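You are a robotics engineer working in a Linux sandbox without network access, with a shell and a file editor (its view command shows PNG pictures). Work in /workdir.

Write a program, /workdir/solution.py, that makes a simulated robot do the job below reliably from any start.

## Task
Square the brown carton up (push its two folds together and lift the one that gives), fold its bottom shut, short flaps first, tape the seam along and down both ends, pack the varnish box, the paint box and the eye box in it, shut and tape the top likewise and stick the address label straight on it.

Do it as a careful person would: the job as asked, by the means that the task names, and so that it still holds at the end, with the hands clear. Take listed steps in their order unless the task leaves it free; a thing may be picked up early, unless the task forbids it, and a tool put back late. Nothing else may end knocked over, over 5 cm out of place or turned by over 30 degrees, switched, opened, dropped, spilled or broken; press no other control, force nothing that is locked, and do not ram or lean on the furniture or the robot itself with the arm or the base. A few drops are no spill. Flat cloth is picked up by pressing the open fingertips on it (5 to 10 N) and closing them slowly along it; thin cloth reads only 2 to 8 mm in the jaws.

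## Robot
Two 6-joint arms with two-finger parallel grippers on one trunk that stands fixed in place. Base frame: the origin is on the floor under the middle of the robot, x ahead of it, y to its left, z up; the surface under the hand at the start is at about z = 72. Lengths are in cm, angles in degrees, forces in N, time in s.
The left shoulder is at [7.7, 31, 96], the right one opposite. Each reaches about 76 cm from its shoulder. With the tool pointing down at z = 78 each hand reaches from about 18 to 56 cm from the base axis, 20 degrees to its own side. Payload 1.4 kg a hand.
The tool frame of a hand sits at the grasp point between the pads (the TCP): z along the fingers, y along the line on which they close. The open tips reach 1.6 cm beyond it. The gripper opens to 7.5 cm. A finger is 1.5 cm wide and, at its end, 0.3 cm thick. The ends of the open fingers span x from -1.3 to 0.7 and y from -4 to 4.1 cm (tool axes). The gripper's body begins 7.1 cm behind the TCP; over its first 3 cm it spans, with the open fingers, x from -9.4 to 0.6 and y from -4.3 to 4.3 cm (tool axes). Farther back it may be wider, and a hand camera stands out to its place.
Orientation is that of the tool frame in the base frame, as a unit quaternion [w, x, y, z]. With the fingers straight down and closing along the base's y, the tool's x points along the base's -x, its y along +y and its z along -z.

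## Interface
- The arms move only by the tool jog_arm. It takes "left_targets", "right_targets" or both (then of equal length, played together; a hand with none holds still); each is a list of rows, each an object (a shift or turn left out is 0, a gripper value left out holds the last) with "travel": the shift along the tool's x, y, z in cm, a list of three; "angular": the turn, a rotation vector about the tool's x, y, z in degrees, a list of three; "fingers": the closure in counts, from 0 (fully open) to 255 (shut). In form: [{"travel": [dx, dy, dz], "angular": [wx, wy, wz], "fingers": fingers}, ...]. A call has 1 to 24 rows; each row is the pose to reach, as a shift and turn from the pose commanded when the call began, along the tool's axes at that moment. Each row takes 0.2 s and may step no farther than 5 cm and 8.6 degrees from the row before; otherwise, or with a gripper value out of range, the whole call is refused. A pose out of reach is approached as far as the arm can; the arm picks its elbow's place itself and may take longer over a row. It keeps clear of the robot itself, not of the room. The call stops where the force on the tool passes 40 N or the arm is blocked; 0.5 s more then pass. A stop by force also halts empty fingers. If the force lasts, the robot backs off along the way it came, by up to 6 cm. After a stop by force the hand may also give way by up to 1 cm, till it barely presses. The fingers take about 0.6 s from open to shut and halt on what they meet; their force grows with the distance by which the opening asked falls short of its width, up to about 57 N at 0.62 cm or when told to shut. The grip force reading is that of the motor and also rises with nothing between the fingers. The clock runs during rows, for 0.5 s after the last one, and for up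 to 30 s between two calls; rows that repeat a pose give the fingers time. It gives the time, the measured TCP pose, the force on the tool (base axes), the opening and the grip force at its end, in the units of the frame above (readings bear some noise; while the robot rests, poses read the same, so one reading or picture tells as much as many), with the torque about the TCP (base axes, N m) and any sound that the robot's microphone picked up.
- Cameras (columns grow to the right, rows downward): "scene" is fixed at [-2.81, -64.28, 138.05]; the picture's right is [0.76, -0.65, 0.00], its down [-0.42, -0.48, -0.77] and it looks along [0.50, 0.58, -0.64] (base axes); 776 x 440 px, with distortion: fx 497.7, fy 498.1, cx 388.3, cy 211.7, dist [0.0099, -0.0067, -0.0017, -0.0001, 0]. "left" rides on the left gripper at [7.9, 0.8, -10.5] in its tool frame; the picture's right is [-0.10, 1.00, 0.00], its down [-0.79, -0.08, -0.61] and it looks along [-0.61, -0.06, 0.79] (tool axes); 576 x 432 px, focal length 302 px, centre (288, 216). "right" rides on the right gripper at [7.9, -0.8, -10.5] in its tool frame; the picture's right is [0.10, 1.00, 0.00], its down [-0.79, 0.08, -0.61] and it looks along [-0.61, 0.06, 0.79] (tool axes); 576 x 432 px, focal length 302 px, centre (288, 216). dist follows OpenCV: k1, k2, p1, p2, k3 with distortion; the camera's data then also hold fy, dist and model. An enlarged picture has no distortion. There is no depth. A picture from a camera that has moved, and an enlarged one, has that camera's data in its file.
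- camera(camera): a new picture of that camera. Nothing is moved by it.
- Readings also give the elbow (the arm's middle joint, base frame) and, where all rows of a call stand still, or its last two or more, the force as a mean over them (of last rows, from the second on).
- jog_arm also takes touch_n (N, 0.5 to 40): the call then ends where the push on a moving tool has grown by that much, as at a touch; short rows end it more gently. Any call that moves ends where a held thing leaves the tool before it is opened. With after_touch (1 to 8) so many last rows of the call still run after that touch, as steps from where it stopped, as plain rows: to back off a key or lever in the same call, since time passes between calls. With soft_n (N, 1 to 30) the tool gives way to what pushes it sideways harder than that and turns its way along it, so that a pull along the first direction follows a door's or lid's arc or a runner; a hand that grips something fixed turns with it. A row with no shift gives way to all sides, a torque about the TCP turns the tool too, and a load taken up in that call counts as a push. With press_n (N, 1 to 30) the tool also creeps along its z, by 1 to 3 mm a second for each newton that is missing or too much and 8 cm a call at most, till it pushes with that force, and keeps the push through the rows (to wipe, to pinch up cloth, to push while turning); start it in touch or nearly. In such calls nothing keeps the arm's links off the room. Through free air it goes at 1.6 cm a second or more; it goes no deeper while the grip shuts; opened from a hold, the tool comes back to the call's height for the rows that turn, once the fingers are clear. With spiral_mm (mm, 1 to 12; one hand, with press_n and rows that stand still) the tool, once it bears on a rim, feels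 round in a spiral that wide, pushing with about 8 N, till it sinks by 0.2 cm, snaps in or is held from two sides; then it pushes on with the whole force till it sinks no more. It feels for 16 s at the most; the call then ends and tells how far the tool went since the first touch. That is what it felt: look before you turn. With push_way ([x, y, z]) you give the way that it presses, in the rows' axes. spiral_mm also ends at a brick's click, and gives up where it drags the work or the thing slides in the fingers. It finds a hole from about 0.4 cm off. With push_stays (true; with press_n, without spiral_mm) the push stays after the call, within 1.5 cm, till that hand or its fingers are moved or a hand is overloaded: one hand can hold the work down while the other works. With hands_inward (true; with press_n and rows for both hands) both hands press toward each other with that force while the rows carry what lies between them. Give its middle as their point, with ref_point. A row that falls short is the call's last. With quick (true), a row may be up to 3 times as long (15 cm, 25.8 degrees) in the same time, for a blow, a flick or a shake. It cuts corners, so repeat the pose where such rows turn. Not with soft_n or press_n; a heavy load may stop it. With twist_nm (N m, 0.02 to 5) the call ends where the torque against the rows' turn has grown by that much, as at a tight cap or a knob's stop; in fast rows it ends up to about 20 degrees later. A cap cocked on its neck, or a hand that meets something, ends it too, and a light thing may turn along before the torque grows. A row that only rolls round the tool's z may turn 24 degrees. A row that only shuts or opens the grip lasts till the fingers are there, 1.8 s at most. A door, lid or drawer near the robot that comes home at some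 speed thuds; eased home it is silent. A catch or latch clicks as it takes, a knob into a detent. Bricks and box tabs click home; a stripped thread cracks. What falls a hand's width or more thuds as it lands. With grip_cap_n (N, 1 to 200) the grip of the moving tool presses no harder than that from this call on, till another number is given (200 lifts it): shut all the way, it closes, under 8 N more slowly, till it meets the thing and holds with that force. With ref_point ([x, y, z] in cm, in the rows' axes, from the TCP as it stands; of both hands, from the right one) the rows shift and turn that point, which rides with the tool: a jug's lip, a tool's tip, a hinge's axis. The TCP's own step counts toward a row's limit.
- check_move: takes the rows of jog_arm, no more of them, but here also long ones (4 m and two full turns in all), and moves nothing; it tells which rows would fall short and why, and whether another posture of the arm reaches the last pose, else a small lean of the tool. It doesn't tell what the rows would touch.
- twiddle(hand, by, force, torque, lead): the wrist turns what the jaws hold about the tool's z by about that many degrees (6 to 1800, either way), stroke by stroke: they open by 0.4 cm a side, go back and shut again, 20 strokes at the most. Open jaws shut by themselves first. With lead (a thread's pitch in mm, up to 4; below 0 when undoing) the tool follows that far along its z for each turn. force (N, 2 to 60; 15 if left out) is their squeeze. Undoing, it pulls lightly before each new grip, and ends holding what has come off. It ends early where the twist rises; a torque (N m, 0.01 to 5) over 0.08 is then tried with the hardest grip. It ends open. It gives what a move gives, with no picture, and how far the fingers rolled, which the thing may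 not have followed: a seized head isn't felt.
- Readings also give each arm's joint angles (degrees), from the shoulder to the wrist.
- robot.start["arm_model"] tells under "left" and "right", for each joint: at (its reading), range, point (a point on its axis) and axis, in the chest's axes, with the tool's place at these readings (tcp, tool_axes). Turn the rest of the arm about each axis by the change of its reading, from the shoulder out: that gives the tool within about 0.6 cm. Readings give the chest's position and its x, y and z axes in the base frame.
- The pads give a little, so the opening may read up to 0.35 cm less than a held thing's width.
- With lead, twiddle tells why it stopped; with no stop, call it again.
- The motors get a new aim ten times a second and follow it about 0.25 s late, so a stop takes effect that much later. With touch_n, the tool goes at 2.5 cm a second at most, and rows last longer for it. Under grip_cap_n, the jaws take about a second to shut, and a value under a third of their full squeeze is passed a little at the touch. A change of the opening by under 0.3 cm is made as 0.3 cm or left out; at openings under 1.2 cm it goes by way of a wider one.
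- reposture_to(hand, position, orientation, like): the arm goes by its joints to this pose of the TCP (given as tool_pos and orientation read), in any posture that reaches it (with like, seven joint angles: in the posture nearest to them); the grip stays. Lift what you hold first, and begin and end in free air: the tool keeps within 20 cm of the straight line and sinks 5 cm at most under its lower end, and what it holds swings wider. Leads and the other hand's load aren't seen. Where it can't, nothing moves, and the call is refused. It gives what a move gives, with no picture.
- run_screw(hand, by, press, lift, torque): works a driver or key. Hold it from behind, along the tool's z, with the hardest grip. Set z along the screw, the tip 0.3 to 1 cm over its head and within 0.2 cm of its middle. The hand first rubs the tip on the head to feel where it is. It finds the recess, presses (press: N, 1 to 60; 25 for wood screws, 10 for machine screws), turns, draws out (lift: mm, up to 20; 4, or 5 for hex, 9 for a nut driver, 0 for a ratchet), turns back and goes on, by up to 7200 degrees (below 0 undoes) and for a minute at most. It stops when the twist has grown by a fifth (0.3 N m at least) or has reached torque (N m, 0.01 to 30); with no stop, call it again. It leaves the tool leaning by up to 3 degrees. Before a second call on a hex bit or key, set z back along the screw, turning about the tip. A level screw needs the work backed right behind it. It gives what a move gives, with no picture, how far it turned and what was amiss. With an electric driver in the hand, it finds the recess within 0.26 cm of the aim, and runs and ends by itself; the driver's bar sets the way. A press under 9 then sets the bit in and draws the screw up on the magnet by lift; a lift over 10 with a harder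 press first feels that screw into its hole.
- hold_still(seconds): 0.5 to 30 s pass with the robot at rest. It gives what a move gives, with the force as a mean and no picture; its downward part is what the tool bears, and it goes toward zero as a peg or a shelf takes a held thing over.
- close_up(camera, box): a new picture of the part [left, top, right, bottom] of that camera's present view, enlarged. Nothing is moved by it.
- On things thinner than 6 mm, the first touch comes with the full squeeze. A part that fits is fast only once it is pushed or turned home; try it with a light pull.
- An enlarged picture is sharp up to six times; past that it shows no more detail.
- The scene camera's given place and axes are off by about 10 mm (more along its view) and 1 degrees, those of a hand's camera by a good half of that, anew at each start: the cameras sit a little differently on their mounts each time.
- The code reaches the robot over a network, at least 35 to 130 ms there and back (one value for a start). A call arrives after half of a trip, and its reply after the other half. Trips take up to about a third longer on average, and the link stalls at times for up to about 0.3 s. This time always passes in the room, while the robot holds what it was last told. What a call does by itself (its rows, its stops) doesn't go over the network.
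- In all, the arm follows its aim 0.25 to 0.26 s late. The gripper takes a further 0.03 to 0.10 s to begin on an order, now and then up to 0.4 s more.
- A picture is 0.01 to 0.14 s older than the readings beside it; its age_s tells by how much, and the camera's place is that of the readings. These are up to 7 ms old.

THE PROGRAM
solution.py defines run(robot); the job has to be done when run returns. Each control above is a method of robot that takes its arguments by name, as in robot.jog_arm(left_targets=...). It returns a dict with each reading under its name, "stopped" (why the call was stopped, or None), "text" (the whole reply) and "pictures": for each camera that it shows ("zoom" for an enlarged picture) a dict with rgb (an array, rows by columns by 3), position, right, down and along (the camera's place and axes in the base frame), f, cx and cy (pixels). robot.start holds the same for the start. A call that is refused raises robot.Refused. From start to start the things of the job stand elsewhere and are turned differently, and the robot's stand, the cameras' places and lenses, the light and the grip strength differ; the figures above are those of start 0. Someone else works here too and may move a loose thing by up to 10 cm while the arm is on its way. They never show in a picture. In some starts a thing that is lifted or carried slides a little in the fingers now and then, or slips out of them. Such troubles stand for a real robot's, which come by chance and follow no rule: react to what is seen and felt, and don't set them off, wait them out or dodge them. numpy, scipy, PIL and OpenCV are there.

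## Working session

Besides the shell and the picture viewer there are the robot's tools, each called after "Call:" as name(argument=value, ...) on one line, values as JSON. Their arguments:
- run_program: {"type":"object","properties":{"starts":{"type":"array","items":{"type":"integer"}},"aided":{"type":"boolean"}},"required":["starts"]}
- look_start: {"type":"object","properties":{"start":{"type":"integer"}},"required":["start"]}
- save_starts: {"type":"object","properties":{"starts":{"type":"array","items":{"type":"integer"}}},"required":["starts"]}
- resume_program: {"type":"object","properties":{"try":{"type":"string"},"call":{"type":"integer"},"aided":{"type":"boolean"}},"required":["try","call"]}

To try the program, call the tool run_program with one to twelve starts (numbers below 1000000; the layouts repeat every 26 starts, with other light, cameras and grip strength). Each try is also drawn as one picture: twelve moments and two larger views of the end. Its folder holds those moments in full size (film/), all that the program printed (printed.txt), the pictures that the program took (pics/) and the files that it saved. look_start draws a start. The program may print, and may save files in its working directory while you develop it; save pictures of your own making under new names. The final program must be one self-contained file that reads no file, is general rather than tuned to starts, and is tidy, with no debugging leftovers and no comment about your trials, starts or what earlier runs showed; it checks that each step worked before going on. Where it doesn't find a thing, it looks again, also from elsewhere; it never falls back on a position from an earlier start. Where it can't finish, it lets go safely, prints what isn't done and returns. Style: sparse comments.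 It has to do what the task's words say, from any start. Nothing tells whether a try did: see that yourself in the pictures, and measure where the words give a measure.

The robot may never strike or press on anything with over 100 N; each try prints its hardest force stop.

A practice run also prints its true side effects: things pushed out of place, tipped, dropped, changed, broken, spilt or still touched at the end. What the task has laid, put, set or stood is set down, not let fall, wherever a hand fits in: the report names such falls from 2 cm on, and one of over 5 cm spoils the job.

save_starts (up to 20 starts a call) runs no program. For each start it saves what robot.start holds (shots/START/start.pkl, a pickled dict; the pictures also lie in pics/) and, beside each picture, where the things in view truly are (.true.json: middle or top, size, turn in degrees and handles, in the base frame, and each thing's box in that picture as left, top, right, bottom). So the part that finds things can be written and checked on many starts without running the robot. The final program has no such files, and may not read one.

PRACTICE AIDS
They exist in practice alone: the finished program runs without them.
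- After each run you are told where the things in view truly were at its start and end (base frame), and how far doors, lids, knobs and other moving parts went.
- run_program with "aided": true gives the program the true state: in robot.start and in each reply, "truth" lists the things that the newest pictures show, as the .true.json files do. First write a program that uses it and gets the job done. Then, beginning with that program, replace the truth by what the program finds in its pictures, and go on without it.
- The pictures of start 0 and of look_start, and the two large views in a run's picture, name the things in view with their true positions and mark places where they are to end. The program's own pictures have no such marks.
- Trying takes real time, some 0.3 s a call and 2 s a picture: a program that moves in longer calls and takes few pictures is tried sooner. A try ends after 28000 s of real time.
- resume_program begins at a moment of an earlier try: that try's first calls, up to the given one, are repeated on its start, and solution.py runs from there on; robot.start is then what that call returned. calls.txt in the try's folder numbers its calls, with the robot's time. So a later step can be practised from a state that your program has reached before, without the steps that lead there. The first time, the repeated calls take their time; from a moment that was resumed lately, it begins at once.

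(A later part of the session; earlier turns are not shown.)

```bash
cd /workdir && cat src/a_kin.py src/b_plan.py
```

```text
import math
from dataclasses import dataclass, replace

import cv2
import numpy as np
from scipy.sparse import coo_matrix
from scipy.sparse.csgraph import connected_components
from scipy.spatial.transform import Rotation

X, Y, Z = EYE = np.eye(3)
HANDS = ('left', 'right')
SIDE = dict(left=1.0, right=-1.0)
OTHER = dict(left='right', right='left', near='far', far='near')
TABLE = 72.0


class Halt(Exception):
    """A step cannot be finished."""


# ---------------------------------------------------------------- geometry

def vec(*parts):
    return np.stack(np.broadcast_arrays(*parts), -1).astype(float)


def norm(v):
    return np.linalg.norm(v, axis=-1)


def unit(v):
    return np.asarray(v, float) / norm(v)[..., None]


def sin(deg):
    return np.sin(np.radians(deg))


def cos(deg):
    return np.cos(np.radians(deg))


def angle(y, x):
    return np.degrees(np.arctan2(y, x))


def wrap(deg, period=360):
    return (deg + period / 2) % period - period / 2


def heading(v):
    return angle(v[..., 1], v[..., 0])


def rot(axis, deg):
    K, deg = np.cross(EYE, unit(axis)), np.asarray(deg, float)[..., None, None]
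    return EYE + sin(deg) * K + (1 - cos(deg)) * (K @ K)


def pose(p=(0, 0, 0), R=EYE):
    p = np.asarray(p, float)
    T = np.zeros(np.broadcast_shapes(p.shape[:-1], R.shape[:-2]) + (4, 4))
    T[..., :3, :3], T[..., :3, 3], T[..., 3, 3] = R, p, 1
    return T


def spin(axis, deg):
    return pose(R=rot(axis, deg))


def motion(x):
    return pose(x[..., :3], Rotation.from_rotvec(x[..., 3:6], degrees=True).as_matrix())


def flat(x, y, yaw, z=TABLE):
    return pose(vec(x, y, z), rot(Z, yaw))


def axes(z, x):
    z = unit(z)
    x = unit(x - (x * z).sum(-1, keepdims=True) * z)
    return np.stack(np.broadcast_arrays(x, np.cross(z, x), z), -1)


def inv(T):
    R = np.swapaxes(T[..., :3, :3], -1, -2)
    return pose(-(R @ T[..., :3, 3:])[..., 0], R)


def apply(T, P):
    """One pose on many points, or many poses on one point."""
    return (T[..., :3, :3] @ np.asarray(P, float)[..., None])[..., 0] + T[..., :3, 3]


def shifted(T, d):
    return pose(T[..., :3, 3] + d, T[..., :3, :3])


def turn_vector(R):
    return Rotation.from_matrix(R).as_rotvec(degrees=True)


def apart(A, B):
    c = ((A[..., :3, :3] * B[..., :3, :3]).sum((-1, -2)) - 1) / 2
    return norm(A[..., :3, 3] - B[..., :3, 3]), np.degrees(np.arccos(np.clip(c, -1, 1)))


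def blend(A, B, t):
    w = np.radians(turn_vector(A[:3, :3].T @ B[:3, :3]))
    return pose(A[:3, 3] + t * (B[:3, 3] - A[:3, 3]), A[:3, :3] @ cv2.Rodrigues(w * t)[0])


def grid(*ranges):
    return [m.ravel() for m in np.meshgrid(*ranges, indexing='ij')]


# -------------------------------------------------------------- kinematics

LOW = vec(-148, -88, 2, -88, 2, -118)
HIGH = vec(173, 118, 175, 88, 178, 118)
HAND0 = np.array([[0, 0, 1.0], [0, 1, 0], [-1, 0, 0]])
WRIST_TO_TCP = vec(4.4, 0, 16.63)
UPPER, FORE = 26.4, math.hypot(24.5, 6)
TIP = vec(0, 0, 1.6)
DOWN = np.diag([-1.0, 1, -1])
SHOULDER = {h: vec(6, 30 * SIDE[h], 96) for h in HANDS}
ERRORS = {}  # by hand: the arm's true base pose and its joints' zero offsets


def tip_at(p, R, point=TIP):
    return pose(p - R @ point, R)


def ideal_chain(hand, q):
    """The TCP pose, and a point on each joint's axis with its direction, as the robot reckons them."""
    s = SIDE[hand]
    a, b, c, d, e, f = np.moveaxis(q, -1, 0)
    R1 = rot(Z, -s * a)
    p1 = SHOULDER[hand] + 0 * R1[..., 0]
    p2 = p1 + 2 * R1[..., 0]
    p3 = p2 + R1 @ rot(Y, b) @ Z * UPPER
    p4 = p3 + R1 @ rot(Y, b + c - 90) @ vec(24.5, 0, 6)
    R4 = R1 @ rot(Y, b + c + d - 90)
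    p5 = p4 + 7.4 * R4[..., 0]
    R = R4 @ rot(Z, s * (e - 90)) @ rot(X, -s * f) @ HAND0
    ways = [-s * R1[..., 2], R1[..., 1], R1[..., 1], R1[..., 1], s * R4[..., 2], -s * R[..., 2]]
    return pose(p5 + R @ WRIST_TO_TCP, R), np.stack([p1, p2, p3, p4, p5, p5], -2), np.stack(ways, -2)


def ideal_inverse(hand, T):
    """Joint angles, and how much farther the arm could stretch."""
    s = SIDE[hand]
    w = apply(T, -WRIST_TO_TCP) - SHOULDER[hand]
    yaw = heading(w)
    M = rot(Z, -yaw) @ T[..., :3, :3] @ HAND0.T
    pitch, roll = angle(-M[..., 2, 0], M[..., 0, 0]), angle(-M[..., 1, 2], M[..., 1, 1])
    side = np.degrees(np.arcsin(np.clip(M[..., 1, 0], -1, 1)))
    r, h = norm(w[..., :2]) - 2 - 7.4 * cos(pitch), w[..., 2] + 7.4 * sin(pitch)
    d = np.hypot(r, h)
    bend = np.degrees(np.arccos(np.clip((d * d - UPPER ** 2 - FORE ** 2) / (2 * UPPER * FORE), -1, 1)))
    q2, q3 = angle(r, h) - angle(FORE * sin(bend), UPPER + FORE * cos(bend)), bend + angle(6, 24.5)
    return vec(-s * yaw, q2, q3, pitch - q2 - q3 + 90, 90 + s * side, -s * roll), UPPER + FORE - 0.3 - d


def chain(hand, q):
    """Like ideal_chain, but where the calibrated arm truly is."""
    base, zero = ERRORS[hand]
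    T, at, ways = ideal_chain(hand, q + zero)
    return base @ T, apply(base, at), ways @ base[:3, :3].T


def forward(hand, q):
    return chain(hand, q)[0]


def inverse(hand, T):
    """Motor angles, and their least distance from a limit (negative: out of reach)."""
    base, zero = ERRORS[hand]
    q, slack = ideal_inverse(hand, inv(base) @ T)
    q = q - zero
    return q, np.minimum(np.minimum(q - LOW, HIGH - q).min(-1), slack * 8)


def leverage(hand, q, point):
    """Joint torques (N m) per newton at a point given in the tool frame."""
    T, at, ways = chain(hand, q)
    return np.cross(ways, apply(T, point) - at) / 100


# --------------------------------------------------------------- clearance

OUT_OF_REACH = 200


def block(T, size, radius=0.0):
    """An obstacle: a box round the origin of T, grown by a radius."""
    return inv(T), vec(*size) / 2, radius


def rod_block(a, b, radius):
    return block(pose((a + b) / 2, axes(b - a + 1e-6, vec(1, 0.37, 0.21))), (0, 0, norm(b - a)), radius)


def beads(rods):
    """Balls (x, y, z, radius) strung along rods."""
    return np.concatenate([np.linspace([*a, r], [*b, r], math.ceil(norm(b - a) / max(1.4, 1.2 * r)) + 1) for a, b, r in rods])


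def finger_rods(gap):
    return [(vec(x0, s * (gap / 2 + y0), z0), vec(x1, s * (gap / 2 + y1), z1), r) for s in (-1, 1) for x0, y0, z0, x1, y1, z1, r in
            ((0.2, 0.1, 1.3, 0.2, 1.0, -6.5, 0.45), (-0.8, 0.1, 1.3, -4.4, 0.7, -3.4, 0.45), (-4.4, 0.6, -3.6, -8.8, 0.8, -6.2, 0.7))]


BODY_RODS = [(vec(x, -3.8, -8.2), vec(x, 3.8, -8.2), 1.6) for x in (-0.9, -4.4, -8.2)] + [
    (vec(-4.4, 0, -11.5), vec(-4.4, 0, -16.6), 3.6), (vec(-1, 0, -13), vec(7, 0, -13), 0.9), (vec(8.6, 0, -11.2), vec(8.6, 0, -12.2), 2.2)]
ROOM = [block(pose(vec(50, 0, TABLE - 20)), (200, 300, 40)), block(pose(vec(-7, 0, 88.5)), (40, 84, 4)), rod_block(vec(-5, 0, 90), vec(0, 0, 150), 5)]


def link_rods(hand, at, ways):
    """Upper arm, forearm, wrist and its motor."""
    p2, p3, p4, p5 = (at[..., i, :] for i in (1, 2, 3, 4))
    up, out = np.cross(unit(p4 - p3), ways[..., 2, :]), SIDE[hand] * ways[..., 4, :]
    return [(p2 + (p3 - p2) * 0.4, p3, 4.6), (p3 + 5.5 * up, p4, 4.0), (p4, p5, 3.6), (p5, p5 + 6 * out, 3.4)]


def arm_blocks(hand, q, gap, load=()):
    T, at, ways = chain(hand, q)
    rods = [(apply(T, a), apply(T, b), r) for a, b, r in finger_rods(gap) + BODY_RODS + list(load)]
    return [rod_block(a, b, r + 1.5) for a, b, r in rods + link_rods(hand, at, ways)]


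def distance(points, radii, blocks):
    """The least gap between each set of balls and the blocks."""
    P = points.reshape(-1, 3).astype(np.float32).T
    low, high = P.min(1), P.max(1)
    least = np.full(P.shape[1], 10, np.float32)
    for T, half, radius in blocks:
        if (np.abs(apply(T, (low + high) / 2)) - np.abs(T[:3, :3]) @ (high - low) / 2 - half).max() > 10 + radius:
            continue
        d = np.abs(T[:3, :3].astype(np.float32) @ P + T[:3, 3:].astype(np.float32)) - half[:, None].astype(np.float32)
        least = np.minimum(least, np.sqrt((np.maximum(d, 0) ** 2).sum(0)) + np.minimum(d.max(0), 0) - np.float32(radius))
    return (least.reshape(points.shape[:-1]) - radii).min(-1)


def clearance(hand, q, gap, avoid, work=(), load=()):
    """How far the arm stays from `avoid`, and all but its fingers and their load from `work` and the room."""
    T, at, ways = chain(hand, q)
    place = lambda balls: balls[:, :3] @ np.swapaxes(T[..., :3, :3], -1, -2) + T[..., None, :3, 3]
    body, ends = beads(BODY_RODS), beads(finger_rods(gap) + list(load))
    links = [(a + t * (b - a), r) for (a, b, r), n in zip(link_rods(hand, at, ways), (4, 6, 3, 3)) for t in np.linspace(0, 1, n)]
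    points = np.concatenate([place(body), np.stack([p for p, _ in links], -2)], -2)
    radii = np.concatenate([body[:, 3], [r for _, r in links]])
    return np.minimum(distance(points, radii, [*avoid, *work, *ROOM]), distance(place(ends), ends[:, 3], avoid))


def strain(hand, poses):
    """Joint angles for sets of poses, and a cost of each set that grows toward the limits of reach."""
    q, room = inverse(hand, poses)
    room = room.min(-1)
    return q, (np.maximum(8 - room, 0) / 3) ** 2 + OUT_OF_REACH * (room < 0.5)


def best_path(paths, cost, gap, avoid, work=(), load=(), margin=2.5):
    """Of the candidate paths (by hand, N x M poses), the one that best joins low cost with reach and clearance, and its score."""
    solved = {h: strain(h, poses) for h, poses in paths.items()}
    score = cost + sum(more for _, more in solved.values())
    best, least = 0, np.inf
    order = np.argsort(score)
    for first in range(0, min(len(order), 3000), 100):
        batch = order[first:first + 100]
        if score[batch[0]] >= least:
            break
        total = score[batch] + sum(2 * (np.maximum(margin - clearance(h, q[batch], gap, avoid, work, load), 0) ** 2).max(1) for h, (q, _) in solved.items())
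        if total.min() < least:
            best, least = batch[total.argmin()], total.min()
    return best, least


def swept(hand, poses, gap=0.0, load=()):
    return [b for q in inverse(hand, np.array(poses))[0] for b in arm_blocks(hand, q, gap, load)]


def leanings(tilts, step=30, roll_step=20):
    """Tool orientations that lean from straight down."""
    tilt, way, roll = grid(tilts, np.arange(0, 360, step), np.arange(0, 360, roll_step))
    keep = (tilt > 0) | (way == 0)
    return (rot(Z, way) @ rot(Y, -tilt) @ rot(Z, roll - way) @ DOWN)[keep]


def joint_steps(a, b):
    return np.max(np.abs(b - a) / (4.5, 4.5, 4.5, 7, 7, 9), -1)


def route(hand, start, goal, gap, avoid, load=(), margin=3.5):
    """Joint angles to pass on the way from start to goal."""
    rng = np.random.default_rng(0)
    t = np.linspace(0, 1, 13)[:, None]
    avoid = [*avoid, *ROOM]
    tight = clearance(hand, np.array([start, goal]), gap, avoid, load=load) - 0.3
    ends = forward(hand, np.array([start, goal]))
    best, least = None, np.inf
    for stops, count in ((0, 1), (1, 120), (2, 150), (2, 150), (3, 150)):
        along = np.sort(rng.uniform(0, 1, (count, stops, 1)), 1)
        T = forward(hand, start + along * (goal - start) + rng.normal(size=(count, stops, 6)) * rng.uniform(0, 25, (count, 1, 1)))
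        via = inverse(hand, shifted(T, rng.uniform(0, 16, (count, stops, 1)) * Z))[0]
        via = np.clip(via, LOW + (5, 5, 28, 5, 5, 5), HIGH - 5)
        ways = np.concatenate([np.tile(start, (count, 1, 1)), via, np.tile(goal, (count, 1, 1))], 1)
        q = (ways[:, :-1, None] * (1 - t) + ways[:, 1:, None] * t).reshape(count, -1, 6)
        d, a = apart(forward(hand, q)[:, :, None], ends)
        need = np.minimum(margin, (tight + 0.25 * (d + a / 8)).min(-1))
        short = np.maximum(need - clearance(hand, q, gap, avoid, load=load), 0).max(1)
        cost = joint_steps(ways[:, :-1], ways[:, 1:]).sum(1) + 40 * short
        if cost.min() < least:
            best, least, lack = ways[cost.argmin()], cost.min(), short[cost.argmin()]
        if lack < 0.3:
            break
    return best, lack
```

```bash
cd /workdir && cat src/c_rig.py src/f_world.py src/g_move.py
```

```text
# ------------------------------------------------------------------ motion

STIFFNESS = np.radians(vec(80, 80, 80, 10, 10, 10))
NO_FORCE = np.zeros(3)


class Arm:
    """One arm. Its soft joints are commanded ahead by their friction and by the load they are to bear."""

    def __init__(self, hand, reading):
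        self.hand = hand
        self.empty()
        self.read(reading)
        self.restart()

    def empty(self):
        self.held, self.load, self.weight = None, [], 0.0
        self.point = self.weight_at = TIP

    def take(self, thing, grip):
        """Note that the hand holds a thing, with this pose in the thing's frame."""
        self.held, self.grip, self.weight = thing, grip, thing.weight
        self.load = [(*apply(inv(grip), [a, b]), r) for a, b, r in thing.rods]
        self.weight_at = (self.load[0][0] + self.load[0][1]) / 2

    def read(self, reading):
        h = self.hand
        self.reported = pose(reading[h + '_tool_pos'], Rotation.from_quat(reading[h + '_orientation'], scalar_first=True).as_matrix())
        self.angles = ideal_inverse(h, self.reported)[0]
        self.gap = reading[h + '_finger_gap']

    def restart(self):
        self.q = self.sent = self.angles
        self.force, self.drag = NO_FORCE, np.zeros(6)

    @property
    def at(self):
        return forward(self.hand, self.angles)

    @property
    def aim(self):
        return forward(self.hand, self.q)

    @property
    def tip(self):
        return apply(self.at, self.point)

    def lead(self, q):
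        reach = norm((chain(self.hand, q)[1][4] - SHOULDER[self.hand])[:2])
        friction = vec(0.25, 0.02 * reach, 0.62, 0.5, 0.38, 0.36)
        return friction * self.drag + vec(0, 0.05, -0.2, 0, 0, 0) + leverage(self.hand, q, self.weight_at) @ Z * self.weight / STIFFNESS

    def command(self, T, force):
        q, room = inverse(self.hand, T)
        if room < -1.5:
            raise Halt(f'the {self.hand} hand cannot reach its work')
        self.drag = np.clip(self.drag + (q - self.q) / 0.12, -1, 1)
        self.q, self.force = q, force
        q = np.clip(q + self.lead(q) + leverage(self.hand, q, self.point) @ force / STIFFNESS, LOW + 0.3, HIGH - 0.3)
        q[2] = max(q[2], 26)
        return q

    def felt(self):
        """The force that the work point exerts, from how far the joints are held back."""
        lag = self.sent - self.angles - self.lead(self.angles)
        return np.linalg.lstsq(leverage(self.hand, self.angles, self.point) / STIFFNESS[:, None], lag, rcond=None)[0]


class Rig:
    def __init__(self, robot):
        self.robot = robot
        ERRORS.update({h: (pose(), np.zeros(6)) for h in HANDS})
        self.arms = {h: Arm(h, robot.start) for h in HANDS}
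        self.left, self.right = self.arms['left'], self.arms['right']

    def call(self, name, **args):
        reply = getattr(self.robot, name)(**args)
        if 'left_tool_pos' in reply:
            for arm in self.arms.values():
                arm.read(reply)
        return reply

    def follow(self, paths, gaps=None, **options):
        """Play equally long lists of (pose, force), a row each. True if nothing stopped them."""
        rows = {h: [self.arms[h].sent] for h in paths}
        for steps in zip(*paths.values()):
            goal = {h: self.arms[h].command(*step) for h, step in zip(paths, steps)}
            spans = [apart(forward(h, rows[h][-1]), forward(h, goal[h])) for h in paths]
            parts = max(1, *(math.ceil(max(d / 4.3, a / 7.6)) for d, a in spans))
            for h in paths:
                rows[h] += list(np.linspace(rows[h][-1], goal[h], parts + 1)[1:])
        for first in range(1, len(next(iter(rows.values()))), 24):
            args = dict(options)
            for h in paths:
                arm, poses = self.arms[h], ideal_chain(h, np.array(rows[h][first - 1:first + 24]))[0]
                grip = {'fingers': int(round(255 * (1 - gaps[h] / 7.5)))} if gaps and h in gaps else {}
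                args[h + '_targets'] = [dict(travel=D[:3, 3].tolist(), angular=turn_vector(D[:3, :3]).tolist(), **grip)
                                        for D in inv(poses[0]) @ poses[1:]]
                arm.sent = rows[h][:first + 24][-1]
            if self.call('jog_arm', **args)['stopped']:
                for h in paths:
                    self.arms[h].restart()
                return False
        return True

    def line(self, goals, forces=None, step=2.5, turn=6.0, rest=0, **options):
        """Straight moves, with the forces ramped along them."""
        forces = forces or {}
        count = 1
        for h, T in goals.items():
            d, a = apart(self.arms[h].aim, T)
            count = max(count, math.ceil(max(d / step, a / turn, np.linalg.norm(forces.get(h, NO_FORCE) - self.arms[h].force) / 4)))
        ts = [(i + 1) / count for i in range(count)] + [1] * rest
        return self.follow({h: [(blend(self.arms[h].aim, T, t), self.arms[h].force * (1 - t) + forces.get(h, NO_FORCE) * t) for t in ts]
                            for h, T in goals.items()}, **options)

    def other(self, hand):
        arm = self.arms[OTHER[hand]]
        return arm_blocks(arm.hand, arm.q, arm.gap, arm.load)

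    def choose(self, hand, paths, cost, gap, avoid, work=(), margin=2.5):
        best, score = best_path({hand: paths}, cost, gap, avoid, work, self.arms[hand].load, margin)
        if score >= OUT_OF_REACH:
            raise Halt(f'the {hand} hand cannot reach its work')
        return best

    def travel(self, hand, T, avoid, gap=None, pace=1.0):
        """A move through free air."""
        arm = self.arms[hand]
        way, self.lack = route(hand, arm.q, inverse(hand, T)[0], max(arm.gap, gap or 0), [*avoid, *self.other(hand)], arm.load)
        qs = np.concatenate([np.linspace(a, b, math.ceil(joint_steps(a, b) / pace) + 2)[1:] for a, b in zip(way, way[1:])])
        if not self.follow({hand: [(P, NO_FORCE) for P in [*forward(hand, qs[:-1]), T]]}, None if gap is None else {hand: gap}):
            raise Halt(f'the {hand} hand was stopped on its way')

    def grip(self, hand, gap, rows=4, **options):
        arm = self.arms[hand]
        return self.follow({hand: [(arm.aim, arm.force)] * rows}, {hand: gap}, **options)


# --------------------------------------------------------------- the world

# Joint angles from which a hand's camera looks over the table with the arm well above it.
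SURVEY = [(55, -50, 150, 44, 114, 81), (20, -45, 125, 45, 76, 99), (-1, 30, 70, 70, 36, 89), (-12, 42, 45, 79, 45, 94), (17, 33, 47, 73, 111, -83),
          (20, 9, 80, 76, 91, -87), (36, 1, 142, -13, 129, -65), (-18, -6, 136, 12, 31, -58), (-33, -11, 140, 30, 38, -55), (10, -15, 110, 60, 90, 10),
          (-25, -10, 105, 65, 90, -10)]
REST = vec(-35, -25, 110, 70, 90, 0)
UNSEEN = [block(pose(vec(60, 0, 76)), (100, 200, 14)), block(pose(vec(80, 0, 86)), (60, 200, 28)), block(pose(vec(80, 0, 80)), (72, 200, 20))]
OTHER_WORK = block(pose(vec(50, 75, TABLE)), (100, 60, 10))
GAZE = pose(vec(7.9, 0, -10.5), rot(Y, -17))
BOXES = ('varnish box', 'paint box', 'eye box')


class World(Rig):
    """The robot with what it knows of the table."""

    def __init__(self, robot):
        super().__init__(robot)
        self.things, self.carton = things(), None
        self.gun, self.feeder, self.flat = (self.things[n] for n in ('tape gun', 'label feeder', 'flat carton'))
        self.boxes = [self.things[n] for n in BOXES]

    def shot(self, camera):
        return View(camera, self.call('camera', camera=camera)['pictures'][camera], self.arms)

    def picture(self, camera):
        view = self.shot(camera).place(self.mounts)
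        view.grey = self.greys[camera]
        return view

    def fixed(self):
        return [self.things['leaflet'].block(), self.feeder.block(), OTHER_WORK]

    def clutter(self, *but):
        """Everything on the table except the opened carton."""
        return [t.block() for t in self.things.values() if t.at is not None and t not in but] + [OTHER_WORK]

    def obstacles(self, *but):
        return self.clutter(*but) + (self.carton.blocks() if self.carton else [])

    def park(self, hand):
        self.travel(hand, forward(hand, REST), self.obstacles())

    def bring(self, goals, gaps):
        """Both hands to their poses, in an order in which neither is in the other's way."""
        room = {h: clearance(h, inverse(h, T)[0], gaps[h], self.other(h)) for h, T in goals.items()}
        first, second = sorted(goals, key=room.get, reverse=True)
        if room[first] < 2:
            self.park(second)
        for h in (first, second):
            self.travel(h, goals[h], self.obstacles(), gaps[h])

    def survey(self):
        """Calibrate the arms by the cameras and find the things of the job."""
        views = []
        self.travel('left', forward('left', REST), UNSEEN)
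        for h in ('right', 'left'):
            for q in SURVEY:
                self.travel(h, forward(h, vec(*q)), UNSEEN)
                views.append(self.shot(h))
            self.travel(h, forward(h, REST), UNSEEN)
        views.append(self.shot('scene'))
        own = {c: [v for v in views if v.camera == c] for c in (*HANDS, 'scene')}
        self.mounts = dict({h: (own[h][0].mount, pose()) for h in HANDS}, scene=(None, pose()))
        points = calibrate([v.place(self.mounts) for v in views], self.mounts)
        self.greys = {c: table_grey([v.place(self.mounts) for v in own[c]]) for c in own}
        for v in views:
            v.grey = self.greys[v.camera]
        high = points[(np.abs(points - vec(72, -15, 90.5)) < (28, 45, 9.5)).all(1)]
        for name, thing in self.things.items():
            spot = np.median(high, 0) if name == 'leaflet' and len(high) > 5 else None
            if not thing.find(views, self.clutter()[:-1], 0.6, spot):
                self.search(thing, 0.6)
        level = levelling(np.array([t.at[:3, 3] for n, t in self.things.items() if n != 'leaflet']))
        ERRORS.update({h: (level @ base, zero) for h, (base, zero) in ERRORS.items()})
        self.mounts['scene'] = None, inv(views[-1].reported) @ level @ views[-1].pose
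        for thing in self.things.values():
            T = level @ thing.at
            thing.at = flat(*T[:2, 3], heading(T[:3, 0]))
        self.edge = front_edge([v.place(self.mounts) for v in views])

    def gaze(self, hand, target, avoid, height=60, away=38):
        """A pose from which the hand's camera sees the target past the fingers."""
        way, rise, roll, far = grid(np.arange(0, 360, 20), np.arange(35, 90, 10), np.arange(0, 360, 30), (away, away + 5))
        out = rot(Z, way) @ rot(Y, -rise) @ X
        poses = pose(target + far[:, None] * out, axes(-out, -Z + 0 * out) @ rot(Z, roll)) @ inv(GAZE)
        q = inverse(hand, poses)[0]
        cost = ((rise - height) / 12) ** 2 + (wrap(way - heading(SHOULDER[hand] - target)) * cos(rise) / 30) ** 2 + (q[:, 5] / 50) ** 2
        return poses[self.choose(hand, poses[:, None], cost + joint_steps(self.arms[hand].q, q) / 20, 7.5, avoid, margin=5)]

    def search(self, thing, lift=0.0):
        """Look for a thing from more and more places."""
        views, thing.at = [self.picture('scene')], None
        for x, y in ((42, 14), (42, -48), (42, -16), (50, 28), (52, -2), (30, 22), (30, -5), (52, -58)):
            hand = HANDS[y < -10]
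            self.park(OTHER[hand])
            self.travel(hand, self.gaze(hand, vec(x, y, TABLE), self.obstacles() + UNSEEN[:1], 70), self.obstacles())
            views.append(self.picture(hand))
            if thing.find(views, self.clutter(), lift):
                return
        raise Halt(f'the {thing.name} is not to be found')

    def views_of(self, target):
        """Pictures of a place by all three cameras."""
        sight = lambda eye, radius: [rod_block(eye + unit(target - eye) * 6, target, radius)]
        avoid = self.obstacles() + sight(vec(-3, -64, 138), 4)
        right = self.gaze('right', target, avoid, 78)
        left = self.gaze('left', target, avoid + swept('right', [right], 7.5) + sight(apply(right, GAZE[:3, 3]), 5), 50)
        self.bring(dict(left=left, right=right), dict(left=0, right=0))
        return [self.picture(c) for c in (*HANDS, 'scene')]

    def look(self, *flaps):
        """Measure the carton, with those of its flaps that may have moved."""
        views = self.views_of(self.carton.middle[:3, 3] + 4 * Z)
        for reach in (1, 3):
            spreads = dict(x=1.5 * reach, y=1.5 * reach, yaw=5 * reach, skew=6 * reach * (not self.carton.lower), **dict.fromkeys(flaps, 22))
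            carton, like = self.carton.fitted(views, spreads)
            if like > 0.5:
                self.carton = carton
                return carton
        raise Halt('the carton is not where it should be')

    def glance(self):
        """Follow a small move of the carton with the cameras where they are."""
        carton, like = self.carton.fitted([self.picture(c) for c in (*HANDS, 'scene')], dict(x=1, y=1, yaw=3))
        if like > 0.5:
            self.carton = carton
        return self.carton


# ----------------------------------------------------------- moving things

END = vec(-0.3, 0, 1.6)


def side_grips(tilt, way, place):
    """Grips across a thing's y, the camera toward its +x or -x and raised by the tilt."""
    return pose(place, axes(vec(way * sin(tilt), 0, -cos(tilt)), vec(way, 0, 0)))


def tip_grips(hand, pitch, lean, roll):
    """Orientations in which the edge of the closed fingertips lies flat on an end wall."""
    return rot(Y, pitch - 90) @ rot(X, -SIDE[hand] * lean) @ DOWN @ rot(Z, roll)


class Mover(World):
    def go(self, hand, T, gap=None, pace=1.0):
        """Travel, while the other hand is idle."""
        if clearance(hand, inverse(hand, T)[0], 7.5, self.other(hand), load=self.arms[hand].load) < 5:
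            self.park(OTHER[hand])
        self.travel(hand, T, self.obstacles(), gap, pace)

    def still_there(self, hand, thing):
        """Check a thing's place from where the hand is. True if it lies about as expected."""
        expected, views = thing.at, [self.picture(hand), self.picture('scene')]
        if not thing.track(views) and not thing.find(views, self.obstacles(thing)):
            self.search(thing)
            return False
        d, a = apart(expected, thing.at)
        return d < 2 and a < 12

    def pick(self, hand, thing, grips, cost, onward):
        """Lift a thing by the best of the grips, each of which has poses to reach later on. Gives its number."""
        arm, opening = self.arms[hand], min(thing.width + 3, 7.5)
        for _ in range(6):
            poses = (thing.at @ grips)[:, None]
            paths = np.concatenate([shifted(poses, 7 * Z), poses, onward], 1)
            i = self.choose(hand, paths, cost, opening, self.clutter(thing), self.carton.blocks() if self.carton else ())
            arm.empty()
            self.go(hand, paths[i, 0], opening)
            if not self.still_there(hand, thing):
                continue
            T = thing.at @ grips[i]
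            self.line({hand: shifted(T, 4 * Z)})
            self.line({hand: T}, step=1.3, rest=1)
            if arm.tip[2] < apply(T, TIP)[2] + 1:
                self.grip(hand, 0, 6, grip_cap_n=thing.squeeze)
                if abs(arm.gap - thing.width) < 0.7:
                    arm.take(thing, grips[i])
                    thing.at = None
                    self.line({hand: shifted(T, 6 * Z)}, step=1.2)
                    return i
                self.grip(hand, opening)
            self.line({hand: shifted(T, 7 * Z)})
        raise Halt(f'the {thing.name} cannot be picked up')

    def release(self, hand, goal):
        """Lower the held thing the last bit, let go and rise."""
        arm = self.arms[hand]
        thing, T = arm.held, goal @ arm.grip
        self.line({hand: T}, step=1.2)
        self.line({hand: T}, {hand: -(arm.weight + 2) * Z}, rest=2)
        thing.at = flat(*goal[:2, 3], heading(goal[:3, 0]), goal[2, 3])
        arm.empty()
        self.line({hand: T}, gaps={hand: thing.width + 1.4}, rest=2)
        self.line({hand: shifted(T, 6 * Z)}, step=1.5)

    def put(self, hand, goal):
        self.go(hand, shifted(goal @ self.arms[hand].grip, 5 * Z), pace=0.7)
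        self.release(hand, goal)

    def shift(self, hand, thing, grips, cost, goals, goal_cost):
        """Move a thing to the best of the goals."""
        gaps = thing.gaps(goals, self.obstacles(thing))
        goal_cost = goal_cost + np.maximum(4.5 - gaps, 0) ** 2 + OUT_OF_REACH * (gaps < 1)
        i, j = grid(np.arange(len(grips)), np.argsort(goal_cost)[:500])
        onward = (goals[j] @ grips[i])[:, None]
        k = self.pick(hand, thing, grips[i], cost[i] + goal_cost[j], np.concatenate([shifted(onward, 5 * Z), onward], 1))
        self.put(hand, goals[j[k]])

    def shift_box(self, box, goals, goal_cost):
        tilt, way, along = grid(np.arange(-30, 31, 10), (-1, 1), np.linspace(-1, 1, 3) * (box.high[0] - 2.2))
        grips = side_grips(tilt, way, vec(along, 0, box.grip_height))
        self.shift('left', box, grips, (tilt / 25) ** 2 + (along / 1.5) ** 2, goals, goal_cost)

    def clear(self, zone):
        """Set the boxes that lie in the zone aside."""
        for _ in range(5):
            blocking = [b for b in self.boxes if b.gaps(b.at[None], zone)[0] < 0]
            if not blocking:
                return
            box = max(blocking, key=lambda b: b.gaps(b.at[None], self.obstacles(b))[0])
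            goals = flat(*grid(np.arange(self.edge + 5, 60, 2), np.arange(0, 43, 2), np.arange(0, 360, 30)))
            d, a = apart(goals, box.at)
            self.shift_box(box, goals, (d / 15) ** 2 + (a / 120) ** 2 + OUT_OF_REACH * (box.gaps(goals, zone) < 1.5))
        raise Halt('the boxes stay in the way')

    def station(self, x, y, yaw, size):
        """The place nearest to this one where the carton has that much room."""
        dx, dy, turn = grid(np.arange(0, 8), np.arange(-10, 11), np.arange(-15, 16, 5))
        space = Thing('space', (-size[0], -size[1], 0), (*size, 8))
        gaps = space.gaps(flat(x + dx, y + dy, yaw + turn), self.clutter(self.flat, *self.boxes))
        i = np.argmin((dx / 2) ** 2 + (dy / 4) ** 2 + (turn / 8) ** 2 + 2 * np.maximum(2 - gaps, 0) ** 2)
        return dict(x=x + dx[i], y=y + dy[i], yaw=yaw + turn[i])

    def carry(self, goal, bias=0.0):
        """Move the carton between two fingertips. Between lying and standing, its near side is turned up. A bias skews it to the left."""
        start = self.carton
        turn = 90 * (start.lying != goal.lying)
        t = np.linspace(0, 1, 2 + int(max(turn / 2.5, abs(goal.yaw - start.yaw) / 3, norm(vec(goal.x - start.x, goal.y - start.y)) / 1.5)))
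        outline = np.concatenate([apply(inv(start.middle) @ T, corners(-half, half)) for name in HINGES for T, half, _ in start.panels(name)])
        tilts = spin(Y, turn * t - 90 * start.lying)
        heights = 0.15 - apply(tilts[:, None], outline)[..., 2].min(1)
        frames = flat(*np.linspace((start.x, start.y, start.yaw), (goal.x, goal.y, goal.yaw), len(t)).T, TABLE + heights) @ tilts
        frames = np.concatenate([[start.middle], shifted(frames, (1 + turn / 60) * Z), shifted(frames[-1:], -0.2 * Z)])
        balance = (start.lower - start.near) / 90 if turn else 1.8
        points = {h: apply(inv(start.middle) @ start.hinge(h), vec(-0.4, -bias, balance - 4.7)) for h in HANDS}
        grips = {}
        for h in HANDS:
            pitch, lean, roll = grid(np.arange(0, 120, 4), np.arange(28, 59, 6), (0, 180))
            local = tip_at(points[h], start.middle[:3, :3].T @ start.at[:3, :3] @ tip_grips(h, pitch, lean, roll), END)[:, None]
            keys = frames[np.linspace(0, len(frames) - 1, 6).astype(int)]
            paths = np.concatenate([keys @ local, keys[[0, -1]] @ shifted(local, 3.5 * SIDE[h] * Y)], 1)
            self.arms[h].point = END
            grips[h] = local[self.choose(h, paths, ((lean - 41) / 6) ** 2, 0, self.clutter(), margin=1.5), 0]
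        at = lambda M, out=0.0: {h: M @ shifted(grips[h], out * SIDE[h] * Y) for h in HANDS}
        squeeze = lambda M, lift: {h: 7 * M[:3, :3] @ unit(points[OTHER[h]] - points[h]) + lift * Z for h in HANDS}
        self.bring(at(frames[0], 3.5), dict(left=0, right=0))
        self.line(at(frames[0]), step=1)
        self.line(at(frames[0]), squeeze(frames[0], 0), rest=1)
        if self.follow({h: [(at(M)[h], squeeze(M, 0.6)[h]) for M in frames[1:-1]] for h in HANDS}):
            self.line(at(frames[-1]), squeeze(frames[-1], -0.5), step=0.8, rest=2)
        self.line(at(frames[-1]), rest=1)
        self.line(at(frames[-1], 3.5), step=1.2)
        self.carton = goal
```

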